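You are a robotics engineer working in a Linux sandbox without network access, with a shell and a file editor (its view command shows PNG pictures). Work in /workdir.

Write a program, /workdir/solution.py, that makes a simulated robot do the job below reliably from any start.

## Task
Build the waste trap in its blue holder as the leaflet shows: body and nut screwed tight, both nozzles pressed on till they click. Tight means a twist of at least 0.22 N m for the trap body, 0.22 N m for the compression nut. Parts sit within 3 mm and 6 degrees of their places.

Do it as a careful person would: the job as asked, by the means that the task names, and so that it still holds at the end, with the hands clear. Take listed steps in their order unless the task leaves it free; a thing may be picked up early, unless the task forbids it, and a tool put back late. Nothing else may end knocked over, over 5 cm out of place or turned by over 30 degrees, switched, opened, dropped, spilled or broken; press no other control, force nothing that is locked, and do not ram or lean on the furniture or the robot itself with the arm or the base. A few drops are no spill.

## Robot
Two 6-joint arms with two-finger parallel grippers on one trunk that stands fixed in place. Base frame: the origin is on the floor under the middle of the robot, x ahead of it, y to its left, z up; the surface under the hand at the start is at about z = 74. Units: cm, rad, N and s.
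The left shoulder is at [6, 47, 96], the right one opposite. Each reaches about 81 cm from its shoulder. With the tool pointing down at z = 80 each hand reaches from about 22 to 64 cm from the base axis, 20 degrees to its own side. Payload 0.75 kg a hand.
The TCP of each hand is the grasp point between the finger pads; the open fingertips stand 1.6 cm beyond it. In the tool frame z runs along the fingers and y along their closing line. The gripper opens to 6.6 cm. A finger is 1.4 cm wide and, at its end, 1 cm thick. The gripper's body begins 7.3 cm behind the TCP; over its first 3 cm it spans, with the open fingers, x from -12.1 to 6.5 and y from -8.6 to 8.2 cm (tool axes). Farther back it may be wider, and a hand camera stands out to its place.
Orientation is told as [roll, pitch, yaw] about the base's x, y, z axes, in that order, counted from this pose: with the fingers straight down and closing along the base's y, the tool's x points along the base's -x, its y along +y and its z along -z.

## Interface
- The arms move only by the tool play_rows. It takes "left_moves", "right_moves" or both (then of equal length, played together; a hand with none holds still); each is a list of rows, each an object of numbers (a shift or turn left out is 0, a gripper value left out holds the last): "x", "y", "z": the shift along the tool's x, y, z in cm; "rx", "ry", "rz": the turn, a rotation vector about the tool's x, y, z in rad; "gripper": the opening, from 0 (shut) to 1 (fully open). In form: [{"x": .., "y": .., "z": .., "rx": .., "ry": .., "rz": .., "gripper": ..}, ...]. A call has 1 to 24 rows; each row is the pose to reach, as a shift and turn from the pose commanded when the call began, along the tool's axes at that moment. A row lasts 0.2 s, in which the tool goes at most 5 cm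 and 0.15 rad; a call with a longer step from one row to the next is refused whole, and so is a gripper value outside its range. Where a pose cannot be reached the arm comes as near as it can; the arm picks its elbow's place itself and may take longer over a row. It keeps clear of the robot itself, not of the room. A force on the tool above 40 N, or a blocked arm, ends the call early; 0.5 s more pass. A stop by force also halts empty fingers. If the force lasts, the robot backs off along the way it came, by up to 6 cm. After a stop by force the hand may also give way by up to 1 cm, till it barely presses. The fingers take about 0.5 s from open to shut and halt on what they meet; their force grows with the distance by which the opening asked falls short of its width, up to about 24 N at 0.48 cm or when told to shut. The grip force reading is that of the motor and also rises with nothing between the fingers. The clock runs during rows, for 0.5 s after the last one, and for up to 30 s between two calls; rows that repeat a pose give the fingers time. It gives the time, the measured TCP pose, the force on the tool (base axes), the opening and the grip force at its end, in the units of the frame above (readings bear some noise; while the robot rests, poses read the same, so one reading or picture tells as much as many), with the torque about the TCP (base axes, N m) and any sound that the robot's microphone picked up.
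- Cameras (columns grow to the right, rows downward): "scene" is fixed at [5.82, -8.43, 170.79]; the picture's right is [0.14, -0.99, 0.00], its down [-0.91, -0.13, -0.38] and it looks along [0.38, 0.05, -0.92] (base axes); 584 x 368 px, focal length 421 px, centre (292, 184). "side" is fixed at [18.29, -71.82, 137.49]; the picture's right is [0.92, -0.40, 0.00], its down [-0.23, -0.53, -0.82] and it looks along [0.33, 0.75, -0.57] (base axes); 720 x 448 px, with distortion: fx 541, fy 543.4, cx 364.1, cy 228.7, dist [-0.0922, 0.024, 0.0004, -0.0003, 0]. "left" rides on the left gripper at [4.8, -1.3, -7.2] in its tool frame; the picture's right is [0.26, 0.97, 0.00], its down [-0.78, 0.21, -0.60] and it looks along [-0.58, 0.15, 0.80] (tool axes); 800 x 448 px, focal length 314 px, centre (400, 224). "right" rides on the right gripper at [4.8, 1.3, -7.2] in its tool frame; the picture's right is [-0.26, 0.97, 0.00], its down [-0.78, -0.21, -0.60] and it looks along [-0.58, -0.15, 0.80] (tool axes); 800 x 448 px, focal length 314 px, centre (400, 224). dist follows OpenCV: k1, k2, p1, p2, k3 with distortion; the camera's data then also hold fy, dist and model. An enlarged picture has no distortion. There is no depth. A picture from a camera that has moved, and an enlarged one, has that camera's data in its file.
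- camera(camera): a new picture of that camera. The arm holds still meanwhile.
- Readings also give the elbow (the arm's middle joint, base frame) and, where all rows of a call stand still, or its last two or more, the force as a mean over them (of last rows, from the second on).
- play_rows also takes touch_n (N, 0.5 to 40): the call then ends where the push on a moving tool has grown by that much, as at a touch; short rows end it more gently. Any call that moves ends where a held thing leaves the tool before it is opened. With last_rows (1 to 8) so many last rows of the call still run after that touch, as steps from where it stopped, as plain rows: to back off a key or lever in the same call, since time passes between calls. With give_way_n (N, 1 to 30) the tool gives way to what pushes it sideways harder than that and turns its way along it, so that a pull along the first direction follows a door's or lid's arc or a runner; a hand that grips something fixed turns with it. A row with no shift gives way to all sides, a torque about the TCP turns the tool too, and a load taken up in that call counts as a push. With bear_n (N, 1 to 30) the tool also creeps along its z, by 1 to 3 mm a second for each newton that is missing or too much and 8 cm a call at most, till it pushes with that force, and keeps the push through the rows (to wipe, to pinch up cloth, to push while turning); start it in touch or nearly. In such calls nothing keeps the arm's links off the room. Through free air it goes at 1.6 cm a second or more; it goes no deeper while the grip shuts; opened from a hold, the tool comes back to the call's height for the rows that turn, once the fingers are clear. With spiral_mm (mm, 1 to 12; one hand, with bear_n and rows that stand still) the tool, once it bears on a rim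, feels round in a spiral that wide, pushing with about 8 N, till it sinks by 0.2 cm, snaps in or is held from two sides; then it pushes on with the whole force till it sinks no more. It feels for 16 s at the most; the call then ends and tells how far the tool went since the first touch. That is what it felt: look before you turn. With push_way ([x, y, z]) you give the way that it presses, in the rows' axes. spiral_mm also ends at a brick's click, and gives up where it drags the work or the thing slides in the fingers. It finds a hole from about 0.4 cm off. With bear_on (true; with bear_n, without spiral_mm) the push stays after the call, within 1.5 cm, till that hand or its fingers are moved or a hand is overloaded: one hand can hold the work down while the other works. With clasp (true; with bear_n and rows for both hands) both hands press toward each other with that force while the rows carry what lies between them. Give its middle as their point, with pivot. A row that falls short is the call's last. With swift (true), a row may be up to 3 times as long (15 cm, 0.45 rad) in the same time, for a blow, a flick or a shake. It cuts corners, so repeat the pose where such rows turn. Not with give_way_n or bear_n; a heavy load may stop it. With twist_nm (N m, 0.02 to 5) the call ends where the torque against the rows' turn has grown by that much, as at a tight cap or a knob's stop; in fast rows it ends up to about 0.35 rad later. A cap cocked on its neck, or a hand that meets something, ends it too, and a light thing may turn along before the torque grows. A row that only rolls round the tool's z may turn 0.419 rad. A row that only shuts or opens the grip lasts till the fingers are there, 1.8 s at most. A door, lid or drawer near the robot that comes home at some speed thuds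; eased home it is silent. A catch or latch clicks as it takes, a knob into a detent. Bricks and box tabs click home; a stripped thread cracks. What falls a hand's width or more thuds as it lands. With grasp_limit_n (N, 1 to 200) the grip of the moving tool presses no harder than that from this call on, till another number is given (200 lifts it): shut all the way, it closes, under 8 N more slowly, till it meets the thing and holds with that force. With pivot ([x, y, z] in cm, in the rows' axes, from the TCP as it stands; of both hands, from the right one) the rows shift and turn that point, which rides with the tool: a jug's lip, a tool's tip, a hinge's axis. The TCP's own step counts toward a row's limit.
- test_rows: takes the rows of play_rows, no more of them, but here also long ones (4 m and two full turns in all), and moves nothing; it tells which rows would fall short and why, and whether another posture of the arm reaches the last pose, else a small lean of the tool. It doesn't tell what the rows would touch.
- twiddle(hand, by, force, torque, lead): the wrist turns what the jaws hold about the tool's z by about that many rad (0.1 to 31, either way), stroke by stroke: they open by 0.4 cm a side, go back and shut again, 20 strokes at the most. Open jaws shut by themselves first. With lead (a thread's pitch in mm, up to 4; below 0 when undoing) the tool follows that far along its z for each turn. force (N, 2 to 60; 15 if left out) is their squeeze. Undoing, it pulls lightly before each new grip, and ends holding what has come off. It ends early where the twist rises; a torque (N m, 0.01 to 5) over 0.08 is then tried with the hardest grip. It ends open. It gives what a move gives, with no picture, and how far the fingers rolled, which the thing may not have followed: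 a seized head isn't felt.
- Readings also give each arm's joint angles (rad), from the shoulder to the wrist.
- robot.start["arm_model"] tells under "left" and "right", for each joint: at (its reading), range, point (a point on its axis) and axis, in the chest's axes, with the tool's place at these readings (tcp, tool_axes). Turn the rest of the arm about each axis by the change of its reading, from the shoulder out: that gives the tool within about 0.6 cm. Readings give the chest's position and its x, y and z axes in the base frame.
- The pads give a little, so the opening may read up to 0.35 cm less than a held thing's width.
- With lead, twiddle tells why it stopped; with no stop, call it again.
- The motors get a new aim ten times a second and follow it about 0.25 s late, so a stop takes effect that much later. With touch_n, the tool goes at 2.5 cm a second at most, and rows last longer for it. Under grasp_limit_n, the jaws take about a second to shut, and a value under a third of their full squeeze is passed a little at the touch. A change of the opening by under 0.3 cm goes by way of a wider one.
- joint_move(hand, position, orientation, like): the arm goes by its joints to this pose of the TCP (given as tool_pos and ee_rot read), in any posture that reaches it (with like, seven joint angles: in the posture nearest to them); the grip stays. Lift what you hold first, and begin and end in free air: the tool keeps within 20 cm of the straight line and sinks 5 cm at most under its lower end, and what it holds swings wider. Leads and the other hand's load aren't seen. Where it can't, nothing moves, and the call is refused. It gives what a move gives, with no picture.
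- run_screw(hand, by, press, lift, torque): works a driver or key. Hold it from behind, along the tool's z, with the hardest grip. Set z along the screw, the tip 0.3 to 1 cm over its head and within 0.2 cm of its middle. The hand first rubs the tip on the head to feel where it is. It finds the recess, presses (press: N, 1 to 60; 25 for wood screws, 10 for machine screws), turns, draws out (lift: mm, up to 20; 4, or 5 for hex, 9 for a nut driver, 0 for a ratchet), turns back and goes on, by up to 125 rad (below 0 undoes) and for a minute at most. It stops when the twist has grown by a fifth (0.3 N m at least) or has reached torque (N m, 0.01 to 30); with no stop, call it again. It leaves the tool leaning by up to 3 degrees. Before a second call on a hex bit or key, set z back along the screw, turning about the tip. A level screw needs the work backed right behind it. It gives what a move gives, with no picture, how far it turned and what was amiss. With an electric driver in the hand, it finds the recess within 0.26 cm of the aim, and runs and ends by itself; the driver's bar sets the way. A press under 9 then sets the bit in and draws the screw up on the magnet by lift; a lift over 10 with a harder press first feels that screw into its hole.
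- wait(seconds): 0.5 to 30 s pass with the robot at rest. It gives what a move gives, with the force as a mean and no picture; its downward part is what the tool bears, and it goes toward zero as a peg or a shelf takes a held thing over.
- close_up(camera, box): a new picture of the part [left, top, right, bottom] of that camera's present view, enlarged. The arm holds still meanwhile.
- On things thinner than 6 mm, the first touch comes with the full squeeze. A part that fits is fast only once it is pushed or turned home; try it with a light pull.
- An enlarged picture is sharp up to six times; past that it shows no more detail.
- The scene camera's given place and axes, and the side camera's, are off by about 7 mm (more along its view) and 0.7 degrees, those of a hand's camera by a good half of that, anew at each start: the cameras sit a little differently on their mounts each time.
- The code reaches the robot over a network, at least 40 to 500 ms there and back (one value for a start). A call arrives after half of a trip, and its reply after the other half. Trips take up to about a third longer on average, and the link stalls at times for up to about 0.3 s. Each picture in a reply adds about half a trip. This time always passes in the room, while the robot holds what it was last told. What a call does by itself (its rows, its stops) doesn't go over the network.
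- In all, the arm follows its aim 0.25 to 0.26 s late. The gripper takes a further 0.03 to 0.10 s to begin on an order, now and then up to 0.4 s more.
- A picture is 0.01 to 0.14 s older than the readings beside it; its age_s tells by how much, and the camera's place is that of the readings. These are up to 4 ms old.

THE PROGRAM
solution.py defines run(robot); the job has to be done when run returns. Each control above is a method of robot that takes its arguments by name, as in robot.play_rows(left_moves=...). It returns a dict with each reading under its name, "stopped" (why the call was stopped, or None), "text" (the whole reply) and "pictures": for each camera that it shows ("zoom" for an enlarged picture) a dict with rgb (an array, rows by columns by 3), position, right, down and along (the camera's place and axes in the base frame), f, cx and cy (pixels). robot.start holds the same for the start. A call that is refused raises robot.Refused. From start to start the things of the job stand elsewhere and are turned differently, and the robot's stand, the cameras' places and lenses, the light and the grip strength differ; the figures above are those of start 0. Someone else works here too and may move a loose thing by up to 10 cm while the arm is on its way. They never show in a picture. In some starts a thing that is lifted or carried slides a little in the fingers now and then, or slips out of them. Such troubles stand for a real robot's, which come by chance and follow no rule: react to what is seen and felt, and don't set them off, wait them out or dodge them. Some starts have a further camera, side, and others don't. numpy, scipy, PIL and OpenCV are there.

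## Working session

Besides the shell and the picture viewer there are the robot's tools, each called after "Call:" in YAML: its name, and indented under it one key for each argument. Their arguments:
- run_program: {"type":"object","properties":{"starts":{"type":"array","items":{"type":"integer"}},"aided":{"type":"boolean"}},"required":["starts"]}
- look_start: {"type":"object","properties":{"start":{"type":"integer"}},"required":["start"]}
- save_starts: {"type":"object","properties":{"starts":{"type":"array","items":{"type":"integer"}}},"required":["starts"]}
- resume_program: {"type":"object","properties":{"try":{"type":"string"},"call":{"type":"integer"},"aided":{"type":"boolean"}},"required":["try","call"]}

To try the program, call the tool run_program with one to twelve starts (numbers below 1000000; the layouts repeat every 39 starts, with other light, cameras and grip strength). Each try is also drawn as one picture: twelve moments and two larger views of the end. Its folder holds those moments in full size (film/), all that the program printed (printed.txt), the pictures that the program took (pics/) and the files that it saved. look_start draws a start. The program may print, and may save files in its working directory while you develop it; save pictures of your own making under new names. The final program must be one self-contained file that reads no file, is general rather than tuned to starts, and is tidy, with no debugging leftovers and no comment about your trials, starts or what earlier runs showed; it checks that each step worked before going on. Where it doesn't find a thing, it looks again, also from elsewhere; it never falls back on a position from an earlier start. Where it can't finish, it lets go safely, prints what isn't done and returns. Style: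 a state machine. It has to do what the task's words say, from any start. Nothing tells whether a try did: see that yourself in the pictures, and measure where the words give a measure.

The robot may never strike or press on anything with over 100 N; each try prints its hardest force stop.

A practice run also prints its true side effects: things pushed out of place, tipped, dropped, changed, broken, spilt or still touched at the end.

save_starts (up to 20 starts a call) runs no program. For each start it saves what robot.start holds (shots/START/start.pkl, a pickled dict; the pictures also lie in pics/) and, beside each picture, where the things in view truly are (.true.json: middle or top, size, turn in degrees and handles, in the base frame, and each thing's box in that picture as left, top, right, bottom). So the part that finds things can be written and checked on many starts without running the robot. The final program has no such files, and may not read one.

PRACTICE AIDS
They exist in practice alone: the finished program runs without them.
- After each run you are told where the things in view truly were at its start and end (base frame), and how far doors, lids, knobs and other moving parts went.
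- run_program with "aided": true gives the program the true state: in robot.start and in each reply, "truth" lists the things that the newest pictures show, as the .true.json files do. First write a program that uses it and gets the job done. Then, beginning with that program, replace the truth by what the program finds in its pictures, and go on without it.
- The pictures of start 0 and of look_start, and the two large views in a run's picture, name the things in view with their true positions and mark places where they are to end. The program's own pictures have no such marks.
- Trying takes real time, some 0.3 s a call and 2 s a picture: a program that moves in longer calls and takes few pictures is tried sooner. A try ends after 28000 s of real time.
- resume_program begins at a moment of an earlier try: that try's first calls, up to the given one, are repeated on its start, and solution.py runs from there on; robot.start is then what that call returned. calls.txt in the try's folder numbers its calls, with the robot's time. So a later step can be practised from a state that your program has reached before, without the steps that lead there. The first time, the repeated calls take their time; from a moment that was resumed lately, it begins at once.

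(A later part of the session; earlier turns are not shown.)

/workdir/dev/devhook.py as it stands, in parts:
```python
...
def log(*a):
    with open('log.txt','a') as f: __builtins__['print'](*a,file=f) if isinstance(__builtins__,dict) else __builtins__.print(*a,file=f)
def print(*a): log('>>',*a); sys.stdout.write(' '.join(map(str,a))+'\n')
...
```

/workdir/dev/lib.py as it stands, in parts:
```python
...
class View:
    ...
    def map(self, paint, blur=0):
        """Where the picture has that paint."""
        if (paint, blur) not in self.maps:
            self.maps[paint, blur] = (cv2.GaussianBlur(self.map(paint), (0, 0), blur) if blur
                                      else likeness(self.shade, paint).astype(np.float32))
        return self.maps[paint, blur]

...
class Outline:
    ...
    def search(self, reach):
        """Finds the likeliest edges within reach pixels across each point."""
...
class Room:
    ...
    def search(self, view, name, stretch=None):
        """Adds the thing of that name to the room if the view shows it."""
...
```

View /workdir/runs/026_start117/film.png

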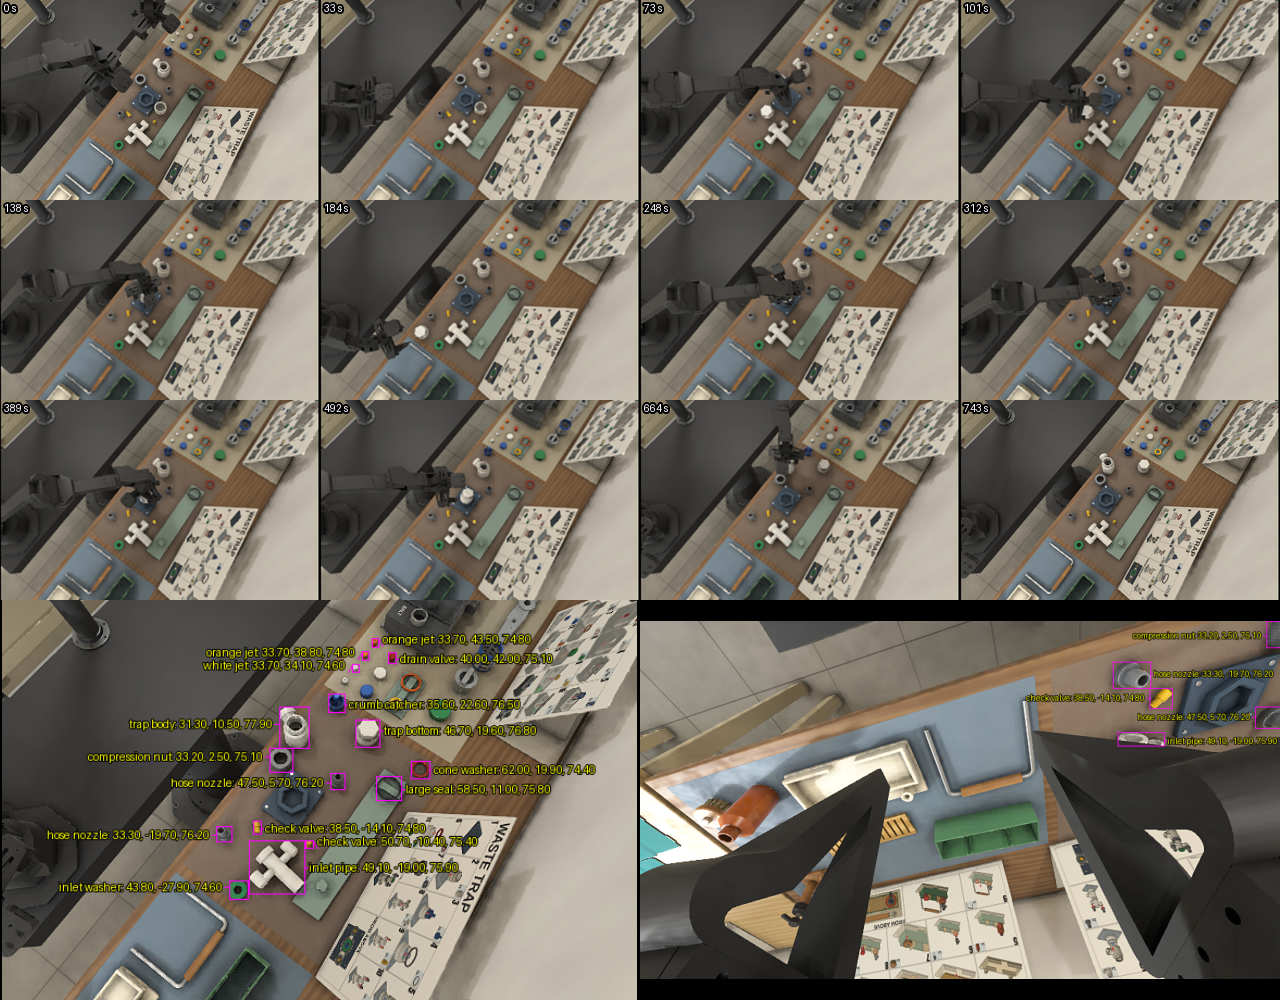

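```bash
cd /workdir; python3 - <<'E'
import glob,re
for f in sorted(glob.glob('runs/02[46]_start*/log.txt')):
    st=None; out=[]
    for l in open(f):
        m=re.match(r'([a-z_]+) \[(\d+)\] t=\d+ ?(\w*)',l)
        if m: st=m.groups(); grip=False; continue
        if '. grip' in l: grip=True
        if st and (st[0] in('hover','set_down') or st[0]=='fetch' and grip):
            if '. look' in l:
                for m in re.finditer(r'([a-z]+)\[([^\]]*)\] \[([^\]]*)\]',l):
                    v=list(map(float,m.group(2).split())); r=list(map(float,m.group(3).split()))
                    if m.group(1)==st[2] and (sum(x*x for x in v)**.5>.27 or max(map(abs,r[:2]))>4): out.append(f'{st[0]}{st[1]}:{m.group(1)}{v}{r[:2]}'.replace(', ',' '))
            if 'moved' in l and st[2] in l: 
                v=list(map(float,re.search(r'moved \[([^\]]*)\]',l).group(1).split()))
                if sum(x*x for x in v)**.5>.2: out.append(f'{st[0]}{st[1]}:PIN {st[2]}{v}'.replace(', ',' '))
        if st and st[0]=='fetch' and not grip and ('search' in l or ('moved' in l and sum(float(x)**2 for x in re.search(r'moved \[([^\]]*)\]',l).group(1).split())>1)): out.append('MOVED '+st[2])
    print(f[5:18],' '.join(out)[:330])
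E
grep -n "truly" -A0 runs/020_start18/*.txt | head -3; ls runs/020_start18 runs/020_start18/film | head -60; sed -n 25,32p runs/026_start117/calls.txt | cut -c1-250
```

```text
024_start101/ set_down286:PIN pipe[-0.14 -0.23 -0.96] set_down309:pipe[-0.02 -0.51 0.0][-4.1 -0.3] set_down334:PIN pipe[-0.41 -0.32 -0.14]
024_start78/l set_down307:pipe[0.43 -0.51 0.07][-3.5 -1.2]
024_start79/l fetch176:cone[0.18 -0.05 0.2][-0.0 -1.1] set_down620:washer[-0.0 -0.01 -0.35][-2.1 -1.3]
024_start80/l fetch46:catcher[0.1 -0.34 0.08][-2.6 -0.6] fetch79:seal[0.19 -0.08 0.19][1.5 -0.3] fetch200:cone[0.09 -0.24 0.21][0.2 -1.1] fetch355:valve[0.17 -0.2 0.16][-1.1 -1.2] hover414:PIN nozzle[0.17 0.21 -0.6] fetch500:nozzle[0.26 -0.23 0.13][-1.1 -1.4]
024_start81/l 
024_start83/l fetch68:seal[-0.06 0.06 0.28][-2.9 -0.6]
024_start85/l fetch511:PIN nozzle[0.06 0.1 -0.59] set_down526:nozzle[-0.35 0.01 0.01][-0.0 -0.0]
024_start86/l fetch168:cone[-0.07 -0.17 0.23][-3.5 1.1] fetch429:PIN valve[0.13 -0.26 0.18] hover565:washer[-0.01 -0.01 -0.35][-0.8 0.2]
024_start87/l 
024_start88/l fetch192:PIN nut[0.08 0.69 -0.02] set_down746:nozzle[-0.29 0.05 0.19][1.8 3.8] set_down746:PIN nozzle[0.02 -0.27 0.01] set_down769:PIN nozzle[-0.1 -0.74 0.35] set_down790:PIN nozzle[-0.01 -0.77 0.19] set_down808:PIN nozzle[-0.0 -0.76 0.22] set_down825:PIN nozzle[0.0 -0.76 0.21]
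024_start90/l hover110:body[-0.11 0.12 -0.24][1.0 1.0] fetch212:nut[0.02 -0.28 0.11][-1.0 0.0] fetch291:pipe[-0.12 0.19 0.27][1.1 0.9]
024_start93/l fetch16:bottom[0.15 -0.28 0.03][-1.8 -0.9] fetch281:pipe[0.21 0.12 -0.17][0.6 -1.0] set_down292:pipe[-0.09 -0.51 -0.17][-3.9 -1.5] fetch495:washer[-0.18 -0.21 0.21][0.1 -0.3]
026_start117/ hover156:PIN bottom[-0.06 -0.18 -0.59] MOVED bottom set_down234:PIN bottom[0.25 -0.14 -0.07] set_down234:PIN bottom[0.27 0.07 0.01] MOVED bottom
026_start118/ hover26:bottom[-0.02 -0.01 -0.41][0.3 0.6] fetch275:pipe[0.26 -0.19 0.07][0.1 -0.5]
026_start121/ fetch364:PIN nozzle[0.06 -0.3 -0.13] hover375:nozzle[-0.04 0.27 0.09][1.9 0.2]
026_start123/ fetch401:PIN nozzle[0.06 -0.22 -0.0]
026_start124/ 
026_start126/ fetch16:bottom[0.32 -0.27 0.1][-2.4 -3.2] fetch341:valve[0.11 -0.22 0.12][-1.2 -0.6] fetch393:nozzle[-0.08 -0.32 0.03][-1.0 0.2]
026_start127/ fetch206:nut[-0.03 -0.16 0.24][-1.1 0.4]
026_start128/ set_down315:pipe[0.61 -0.1 0.07][0.2 -1.3] set_down315:PIN pipe[0.07 0.01 -0.63]
026_start131/ hover29:bottom[-0.28 -0.03 -0.15][-0.5 3.6] hover29:PIN bottom[-0.22 -0.27 -0.36] hover229:PIN nut[0.04 -0.01 -0.41]
026_start136/ fetch14:PIN bottom[-0.01 -0.03 -2.05] fetch61:seal[0.13 -0.07 0.26][2.4 0.4] MOVED body set_down414:nozzle[0.24 0.2 -0.01][-0.2 0.7] set_down414:PIN nozzle[-0.17 0.29 -0.01]
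026_start137/ fetch40:catcher[0.01 -0.27 0.14][-0.8 0.0] fetch99:body[0.18 -0.25 0.11][-1.6 -1.2] set_down280:pipe[-0.03 -0.28 0.07][-1.8 0.0] fetch290:pipe[0.3 0.28 -0.1][-0.0 -1.4] fetch290:PIN pipe[-0.03 -0.32 -0.05] hover300:pipe[-0.14 -0.24 -0.03][-1.2 0.7]
026_start138/ fetch172:cone[0.07 0.04 0.3][-0.7 -0.9] MOVED washer
runs/020_start18:
calls.txt
ck_036_bottom.pkl
ck_060_catcher.pkl
ck_084_seal.pkl
ck_104_body_on.pkl
film
film.png
log.txt
pics
printed.txt
solution.py
v_014.jpg
v_017.jpg
v_019.jpg
v_024.jpg
v_027.jpg
v_029.jpg
v_036.jpg
v_038.jpg
v_040.jpg
v_046.jpg
v_049.jpg
v_051.jpg
v_060.jpg
v_063.jpg
v_065.jpg
v_071.jpg
v_074.jpg
v_076.jpg
v_084.jpg
v_087.jpg
v_089.jpg
v_093.jpg
v_096.jpg
v_098.jpg
v_104.jpg
v_108.jpg

runs/020_start18/film:
00_0s.png
01_30s.png
02_45s.png
03_70s.png
04_86s.png
05_112s.png
06_127s.png
07_153s.png
08_177s.png
09_212s.png
10_237s.png
11_274s.png
25 67.6 s play_rows
26 67.8 s camera
27 72.6 s play_rows
28 73.8 s play_rows
29 76.1 s play_rows
30 77.5 s play_rows
31 82.7 s play_rows
32 82.9 s camera
```

```bash
pkill -f dry.py; cd /workdir/dev; ls; wc -l p[0-9a-z]_*.py; cat mk.sh; cat br.sh; cat lg.sh
```

```text
P.json
ba.py
bak
br.sh
d2.sh
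data.py
devhook.py
dry.py
ed.py
exp1.py
gen.py
kin.py
lg.sh
lib.py
mk.sh
mont.py
nt.py
old
p0_head.py
p1_solid.py
p2_fit.py
p3_steps.py
p4_shapes.py
p5_find.py
p6_linkage.py
p7_arm.py
p8_room.py
p9_plan.py
pa_job.py
plantest.py
pt.sh
replay.py
rooms
rt.py
sh.py
shapes0.py
show.py
smoke.py
tr.py
viz.py
why.py
xlib.py
   104 p0_head.py
   158 p1_solid.py
   284 p2_fit.py
    38 p3_steps.py
    80 p4_shapes.py
   222 p5_find.py
    55 p6_linkage.py
   202 p7_arm.py
   163 p8_room.py
   265 p9_plan.py
   493 pa_job.py
  2064 total
#!/bin/bash
# mk.sh final | mk.sh [checkpoint]
cd /workdir/dev; cat p[0-9a-z]_*.py > lib.py
if [ "$1" = final ]; then cp lib.py ../solution.py; else cat lib.py devhook.py > ../solution.py; [ -n "$1" ] && echo "RESUME='$1'" >> ../solution.py; fi
python3 -c "import ast;ast.parse(open('/workdir/solution.py').read())"
#!/bin/bash
# brief: only notable lines with the preceding state line
for s in "${@:2}"; do echo "== $s"; awk '/^[a-z_]+ \[[0-9]+\]/{st=$1 $2 $4; next} /^>>|^  \? |seated False|detour True|^  search|Traceback|Error|^   ! .*stopped in.*(force|left the|block)/{l=st" "$0; gsub(/ +/," ",l); k=$0; if(k!=last) print substr(l,1,170); last=k}' /workdir/runs/$1_start$s/log.txt; done
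#!/bin/bash
# lg.sh RUN START FROM TO [all]
f=/workdir/runs/$1_start$2/log.txt
awk -v a=$3 -v b=$4 '/^[a-z_]+ \[[0-9]+\]/{n=substr($2,2)+0} n>=a&&n<=b' $f | { if [ -z "$5" ]; then grep -v '^  \. '; else grep -v '^  \. truth'; fi; } | cut -c1-${W:-190}
```

```bash
cd /workdir/dev; cat p0_head.py p3_steps.py p5_find.py
```

```text
"""Builds the waste trap in its holder, step by step as the leaflet shows.

Units are cm, rad, N and s. Poses are 4 x 4 matrices in the base frame unless said otherwise.
"""
import itertools

import cv2
import numpy as np
from scipy import ndimage
from scipy.spatial import ConvexHull
from scipy.spatial.transform import Rotation

TABLE = 74.0
UP = np.array([0.0, 0.0, 1.0])


class Trouble(Exception):
    """Something has not gone as it should."""


# ---------------------------------------------------------------- poses

def rot_x(a):
    c, s = np.cos(a), np.sin(a)
    return np.array([[1, 0, 0], [0, c, -s], [0, s, c]])


def rot_y(a):
    c, s = np.cos(a), np.sin(a)
    return np.array([[c, 0, s], [0, 1, 0], [-s, 0, c]])


def rot_z(a):
    c, s = np.cos(a), np.sin(a)
    return np.array([[c, -s, 0], [s, c, 0], [0, 0, 1]])


def rot_exp(w):
    return cv2.Rodrigues(np.array(w, float))[0]


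def rot_log(R):
    return Rotation.from_matrix(R).as_rotvec()


def pose(p=(0, 0, 0), R=None):
    T = np.eye(4)
    T[:3, 3] = p
    if R is not None:
        T[:3, :3] = R
    return T


def inverse(T):
    return pose(-T[:3, :3].T @ T[:3, 3], T[:3, :3].T)


def carry(T, points):
    return np.asarray(points, float) @ T[:3, :3].T + T[:3, 3]


def twist(T):
    """Shift and rotation vector of a pose, as six numbers."""
    return np.concatenate([T[:3, 3], rot_log(T[:3, :3])])


def untwist(x):
    return pose(x[:3], rot_exp(x[3:]))


def adjoint(T):
    """Carries a small shift and turn from the axes of the pose T into those of its parent."""
    R = T[:3, :3]
    return np.block([[R, np.cross(T[:3, 3], R.T).T], [np.zeros((3, 3)), R]])


def shifted(T, d):
    return pose(T[:3, 3] + d, T[:3, :3])


def unit(v):
    v = np.asarray(v, float)
    return v / (np.linalg.norm(v, axis=-1, keepdims=True) + 1e-12)


def wrap(a, period=2 * np.pi):
    return (a + period / 2) % period - period / 2


def swing(a, b):
    """The smallest rotation that takes direction a to direction b."""
    a, b = unit(a), unit(b)
    n = np.cross(a, b)
    return rot_exp(unit(n) * np.arctan2(np.linalg.norm(n), a @ b))


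def heading(T):
    return np.arctan2(T[1, 0], T[0, 0])


def lean(T):
    return np.arccos(np.clip(T[2, 2], -1, 1))


# ---------------------------------------------------------------- what the leaflet shows

TURNS = np.arange(24) * np.pi / 12
THREAD_PITCH, THREAD_ANGLE, TIGHT = 0.31, 15.83, 0.38
ACROSS = -np.pi / 2


class Step:
    """A part's place on its base, by the heights of its foot there.

    It meets the base at entry and may be let go below caught. The hand takes it down to rest, and it ends
    at seat. It may go in at any of the yaws, which are counted from the holder."""

    def __init__(self, name, base, heights, aside=0.0, yaws=TURNS, stride=0.6, fastening=None):
        self.name, self.base, self.aside, self.yaws = name, base, aside, yaws
        self.entry, self.caught, self.rest, self.seat = heights
        self.stride, self.fastening = stride, fastening


PIPE = Step("pipe", "body", (8.55, 7.0, 4.0, 4.0), yaws=(ACROSS, -ACROSS), stride=1.0)
STEPS = (
    Step("bottom", "holder", (2.82, 2.4, 1.2, 1.2), yaws=TURNS[::4], stride=0.8),
    Step("catcher", "bottom", (5.6, 5.2, 2.1, 2.1), stride=0.9),
    Step("seal", "bottom", (5.6, 5.2, 4.0, 4.0)),
    Step("body", "bottom", (5.6, 5.48, 5.28, 4.5), yaws=(ACROSS + THREAD_ANGLE,), fastening="thread"),
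    Step("cone", "body", (7.8, 7.95, 7.6, 7.42)),
    Step("nut", "body", (8.25, 7.6, 7.32, 6.47), fastening="thread"),
    PIPE,
    Step("valve", "pipe", (9.5, 9.2, 8.0, 8.0), aside=4.8),
    Step("valve", "pipe", (9.5, 9.2, 8.0, 8.0), aside=-4.8),
    Step("nozzle", "pipe", (10.8, 9.25, 9.0, 8.55), aside=4.8, fastening="click"),
    Step("nozzle", "pipe", (10.8, 9.25, 9.0, 8.55), aside=-4.8, fastening="click"),
    Step("washer", "pipe", (11.5, 11.38, 11.0, 10.77)),
)
# How high above its rest each part comes in from the side.
LIFT = {step.name: step.entry + 2.0 - step.rest for step in STEPS}


# ---------------------------------------------------------------- finding things in pictures

# The turn after which a thing looks the same again; round things have none.
PERIOD = {"holder": np.pi, "board": 2 * np.pi, "leaflet": 2 * np.pi, "bottom": np.pi / 3, "body": 2 * np.pi,
          "pipe": np.pi}
FURNITURE = ("holder", "board", "leaflet")
RINGS = ("seal", "cone", "washer")
FALLEN = 0.64


class Thing(Frame):
    """One thing of the job: loose on the table, riding in a hand, or built in."""

    def __init__(self, name, local, parent=None):
        super().__init__(local, parent, SHAPES[name])
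        self.name, self.paint, self.built, self.sure = name, self.solid.pieces[0].paint, False, False

    @property
    def middle(self):
        return carry(self.T, self.solid.middle)

    def loosen(self, frame, deviations):
        """Sets how far a fit may shift and turn the thing, along and about the axes of that frame."""
        carried = adjoint(inverse(self.T) @ frame) * deviations
        carried[5] *= 1.0 if self.name in PERIOD else 0.02
        self.believe(carried @ carried.T)

    def doubt(self, across, height, tilt, turn):
        """Loosens the thing about the point on which it rests."""
        T = self.T
        if lean(T) > 0.1:
            height, tilt = max(height, min(across / 3, 0.3)), max(tilt, turn)
        foot = np.r_[carry(T, self.solid.middle * UP)[:2], carry(T, self.solid.corners)[:, 2].min()]
        self.loosen(pose(foot), [across, across, height, tilt, tilt, turn])

    def trust(self):
        """Leaves a fit little freedom with a loose thing, less with a built one, and none with the rest."""
        if self.built:
            self.doubt(0.03, 0.01, 0.003, 0.01)
        elif self.name == "holder" or self.parent:
            self.believe(None)
        else:
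            self.doubt(0.1, 0.01, 0.002, 0.01)


def attitudes(name):
    """The orientations in which a thing may rest, each with a handicap for being unusual."""
    if name in FURNITURE:
        turns = np.arange(-0.24, 0.25, 0.06)
        return [(rot_z(a + b), 0.03 * b) for a in turns for b in ((0, np.pi) if name == "board" else (0,))]
    upright = [rot_z(a) for a in np.arange(0, PERIOD.get(name, 0.1), np.pi / 12)]
    tilts = [] if name in RINGS else [0.9, np.pi / 2] if name == "pipe" else [np.pi / 2]
    sides = (0, np.pi) if name == "body" else (0,)
    fallen = [rot_z(a) @ rot_x(tilt) @ rot_z(side) for tilt in tilts for side in sides
              for a in np.arange(20) * np.pi / 10]
    inverted = [R @ rot_x(np.pi) for R in upright if name in ("bottom", "body", "cone", "nut", "washer")]
    return [(R, 0.0) for R in upright] + [(R, 0.08) for R in fallen] + [(R, 0.15) for R in inverted]


def support_height(points, room):
    """The height of the table, or of the board or holder on it, under each point."""
    heights = np.full(len(points), TABLE)
    for thing in room:
        if thing.name in ("holder", "board"):
            local = carry(inverse(thing.T), points)
            for piece in (piece for piece in thing.solid.pieces if isinstance(piece, Block)):
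                low, high = piece.corners.min(axis=0), piece.corners.max(axis=0)
                over = ((local[:, :2] > low[:2]) & (local[:, :2] < high[:2])).all(axis=1)
                heights[over] = np.maximum(heights[over], TABLE + high[2])
    return heights


def dropped(name, T, room=()):
    """The pose T moved up or down till the thing rests on what is under it."""
    points = carry(T, SHAPES[name].corners)
    return shifted(T, UP * (support_height(points, room) - points[:, 2]).max())


def cover(view, things):
    """The pixels that the things hide."""
    hidden = np.zeros(view.size[::-1], np.uint8)
    for thing in things:
        for piece in thing.solid.pieces:
            pixels = view.project(carry(thing.T, piece.corners)).clip(-1e4, 1e4)
            cv2.fillConvexPoly(hidden, cv2.convexHull(pixels.round().astype(np.int32)), 1)
    return hidden


def spots(view, image, solid, low, high):
    """Places over a stretch of the table where the image shows a blot of the solid's size, best first."""
    blur = 0.35 * np.prod(np.ptp(solid.corners, axis=0)[:2]) ** 0.5
    step, margin = blur / 5, 3 * blur
    x, y = np.meshgrid(*(np.arange(a - margin, b + margin, step) for a, b in zip(low, high)))
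    grid = np.stack([x, y, np.full(x.shape, TABLE + solid.middle[2])], axis=-1)
    pixels = view.project(grid)
    seen = lookup(image, pixels)[..., 0] * view.holds(pixels, 0)
    blot = cv2.GaussianBlur(seen, (0, 0), 5) - 0.7 * cv2.GaussianBlur(seen, (0, 0), 12)
    peak = (blot == ndimage.maximum_filter(blot, 11)) & (blot > 0.02)
    peak &= ((grid[..., :2] > low) & (grid[..., :2] < high)).all(axis=-1)
    return grid[peak][np.argsort(-blot[peak])]


def grain(image, floor):
    """The direction of an image's edges as a doubled angle, of full length where they are clear."""
    dx, dy = (cv2.Sobel(np.float32(image), -1, *way, scale=0.25).reshape(*image.shape[:2], -1)
              for way in ((1, 0), (0, 1)))
    power = (dx * dx + dy * dy).sum(axis=2) + floor ** 2
    return (dx * dx - dy * dy).sum(axis=2) / power, 2 * (dx * dy).sum(axis=2) / power


def matches(view, image, name, spot):
    """Scores the thing's silhouette in each attitude near a spot: (score, handicap, pose), best first."""
    solid, eye = SHAPES[name], view.camera.T[:3, 3]
    step = np.clip(solid.radius / 20, 0.1, 0.5)
    half, slack = int(solid.radius / step) + 4, int(0.7 * solid.radius / step) + 2
    grid = np.mgrid[-half - slack:half + slack + 1, -half - slack:half + slack + 1].transpose(1, 2, 0)
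    grid = spot + step * grid @ swing(UP, spot - eye).T[:2]
    pixels = view.project(grid)
    seen, edges = lookup(image, pixels)[..., 0] * view.holds(pixels, 0), grain(lookup(view.rgb, pixels), 25)
    rays, found = unit(grid[slack:-slack, slack:-slack] - eye).reshape(-1, 3), []
    for R, handicap in attitudes(name):
        T = pose(spot - R @ solid.middle, R)
        inside = np.uint8(cast([(solid, T)], eye, rays)[3] == 0).reshape(2 * half + 1, -1)
        around, rim = cv2.dilate(inside, np.ones((7, 7), np.uint8)) - inside, grain(inside, 0.3)
        kernels = [inside / inside.sum() - around / around.sum(), *(rim / np.hypot(*rim).sum())]
        score = sum(cv2.matchTemplate(layer, np.float32(kernel), cv2.TM_CCORR)
                    for layer, kernel in zip([seen, *edges], kernels)) / 2
        row, column = np.unravel_index(score.argmax(), score.shape)
        ray = grid[row + half, column + half] - eye
        place = eye + ray * (carry(dropped(name, T), solid.middle)[2] - eye[2]) / ray[2]
        found.append((score.max() - handicap, handicap, pose(place - R @ solid.middle, R)))
    return sorted(found, key=lambda match: -match[0])


def agreement(view, thing, room):
    """From 0 to 1: how much of the thing's outline the view bears out."""
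    if not len(outline := Outline(view, thing, room, 4.0)):
        return 0.0
    outline.search(3)
    return outline.misfit(2.5)[1].sum() / (len(outline) + 3)


def hexagon_turn(view, bottom, room):
    """By how much the trap bottom must be turned for the edges of its shaded hexagon to lie on those seen."""
    start, turns, scores = bottom.local, np.radians(np.arange(-30, 30, 2)), []
    for turn in turns:
        bottom.local = start @ pose(R=rot_z(turn))
        outline = Outline(view, bottom, room, 2.0)
        low = np.flatnonzero(outline.points[:, 2] < 1.9)
        if len(low) < 10:
            break
        line = outline.pixels[low, None] + np.arange(-2, 2.1, 0.5)[:, None] * outline.across[low, None]
        light = lookup(view.shade, line)[..., 0]
        scores.append(np.sqrt(np.abs(light[:, 4:] - light[:, :-4]).max(axis=1)).mean())
    bottom.local = start
    return turns[np.argmax(scores)] if len(scores) == len(turns) else 0.0


def seat(view, name, T, room):
    """A thing fitted to the view from a rough pose, resting on what lies under it."""
    ray = carry(T, SHAPES[name].middle) - view.camera.T[:3, 3]
    if name not in FURNITURE:
        T = shifted(T, ray * (dropped(name, T, room)[2, 3] - T[2, 3]) / ray[2])
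    thing = Thing(name, T)
    thing.doubt(2.0, *((0.01, 0.001) if name in FURNITURE else (0.2, 0.02)), 0.15)
    widest = max(0.12 * thing.solid.radius * view.f / np.linalg.norm(ray), 5)
    fit([view], [thing], room + [thing], np.geomspace(widest, 2, 3 if widest < 8 else 5), [thing])
    return thing


def find(view, name, low, high, room, places=6):
    """The likeliest thing of that name over a stretch of the table, and its merit from 0 to 1."""
    solid, best = SHAPES[name], (0.0, None)
    paint = solid.pieces[0].paint
    image = view.map(paint) * (1 - cover(view, [thing for thing in room if thing.paint == paint]))
    middle = np.array([*np.add(low, high) / 2, TABLE + solid.middle[2]])
    for spot in [middle] if name in ("board", "leaflet") else spots(view, image, solid, low, high)[:places]:
        tried = []
        for score, handicap, T in matches(view, image, name, spot):
            if len(tried) == 3 or score < max(best[0] - 0.2, 0.1):
                break
            if not any(T[:3, 2] @ R[:, 2] > 0.8 and (name != "board" or T[:3, 0] @ R[:, 0] > 0) for R in tried):
                tried.append(T[:3, :3])
                thing = seat(view, name, T, room)
                merit = (score + agreement(view, thing, room + [thing]) - handicap) / 2
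                best = max(best, (merit, thing), key=lambda result: result[0])
        if best[0] > 0.62:
            break
    return best


def mosaic(whole, tiles):
    """A picture enlarged, with sharp tiles laid into it at its own brightness."""
    zoom = round(tiles[0]["f"] / whole["f"])
    rgb = cv2.resize(np.float32(whole["rgb"]), None, fx=zoom, fy=zoom, interpolation=cv2.INTER_LINEAR)
    joined = dict(whole, rgb=rgb, **{key: zoom * whole[key] for key in ("f", "cx", "cy")})
    for tile in tiles:
        k = joined["f"] / tile["f"]
        onto = np.array([[k, 0, joined["cx"] - 0.5 - k * (tile["cx"] - 0.5)],
                         [0, k, joined["cy"] - 0.5 - k * (tile["cy"] - 0.5)]])
        laid = cv2.warpAffine(np.float32(tile["rgb"]), onto, rgb.shape[1::-1], borderValue=(-1e6,) * 3)
        there = laid[..., 0] >= 0
        rgb[there] = laid[there] * np.median((rgb[there] + 1) / (laid[there] + 1))
    return joined


def mat_gains(picture, camera, points, hiders=()):
    """The gains that give the brown mat its usual colour in a picture, from points that mostly lie on it."""
    view = View(picture, camera)
    pixels = view.project(points)
    hidden = cv2.dilate(cover(view, hiders), np.ones((15, 15), np.uint8))
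    colours = lookup(view.rgb, pixels[view.holds(pixels) & (lookup(hidden, pixels)[:, 0] == 0)])
    shade = shades(colours) / [0.15, 0.015, 0.01]
    alike = (((shade[:, None] - shade) ** 2).sum(axis=2) < 1) & (colours.mean(axis=1) > 55)
    return MAT_COLOUR / colours[alike[alike.sum(axis=1).argmax()]].mean(axis=0)


def spread_points(low, high, gap):
    return np.array([(x, y, TABLE) for x in np.arange(low[0], high[0], gap)
                     for y in np.arange(low[1], high[1], gap)])
```

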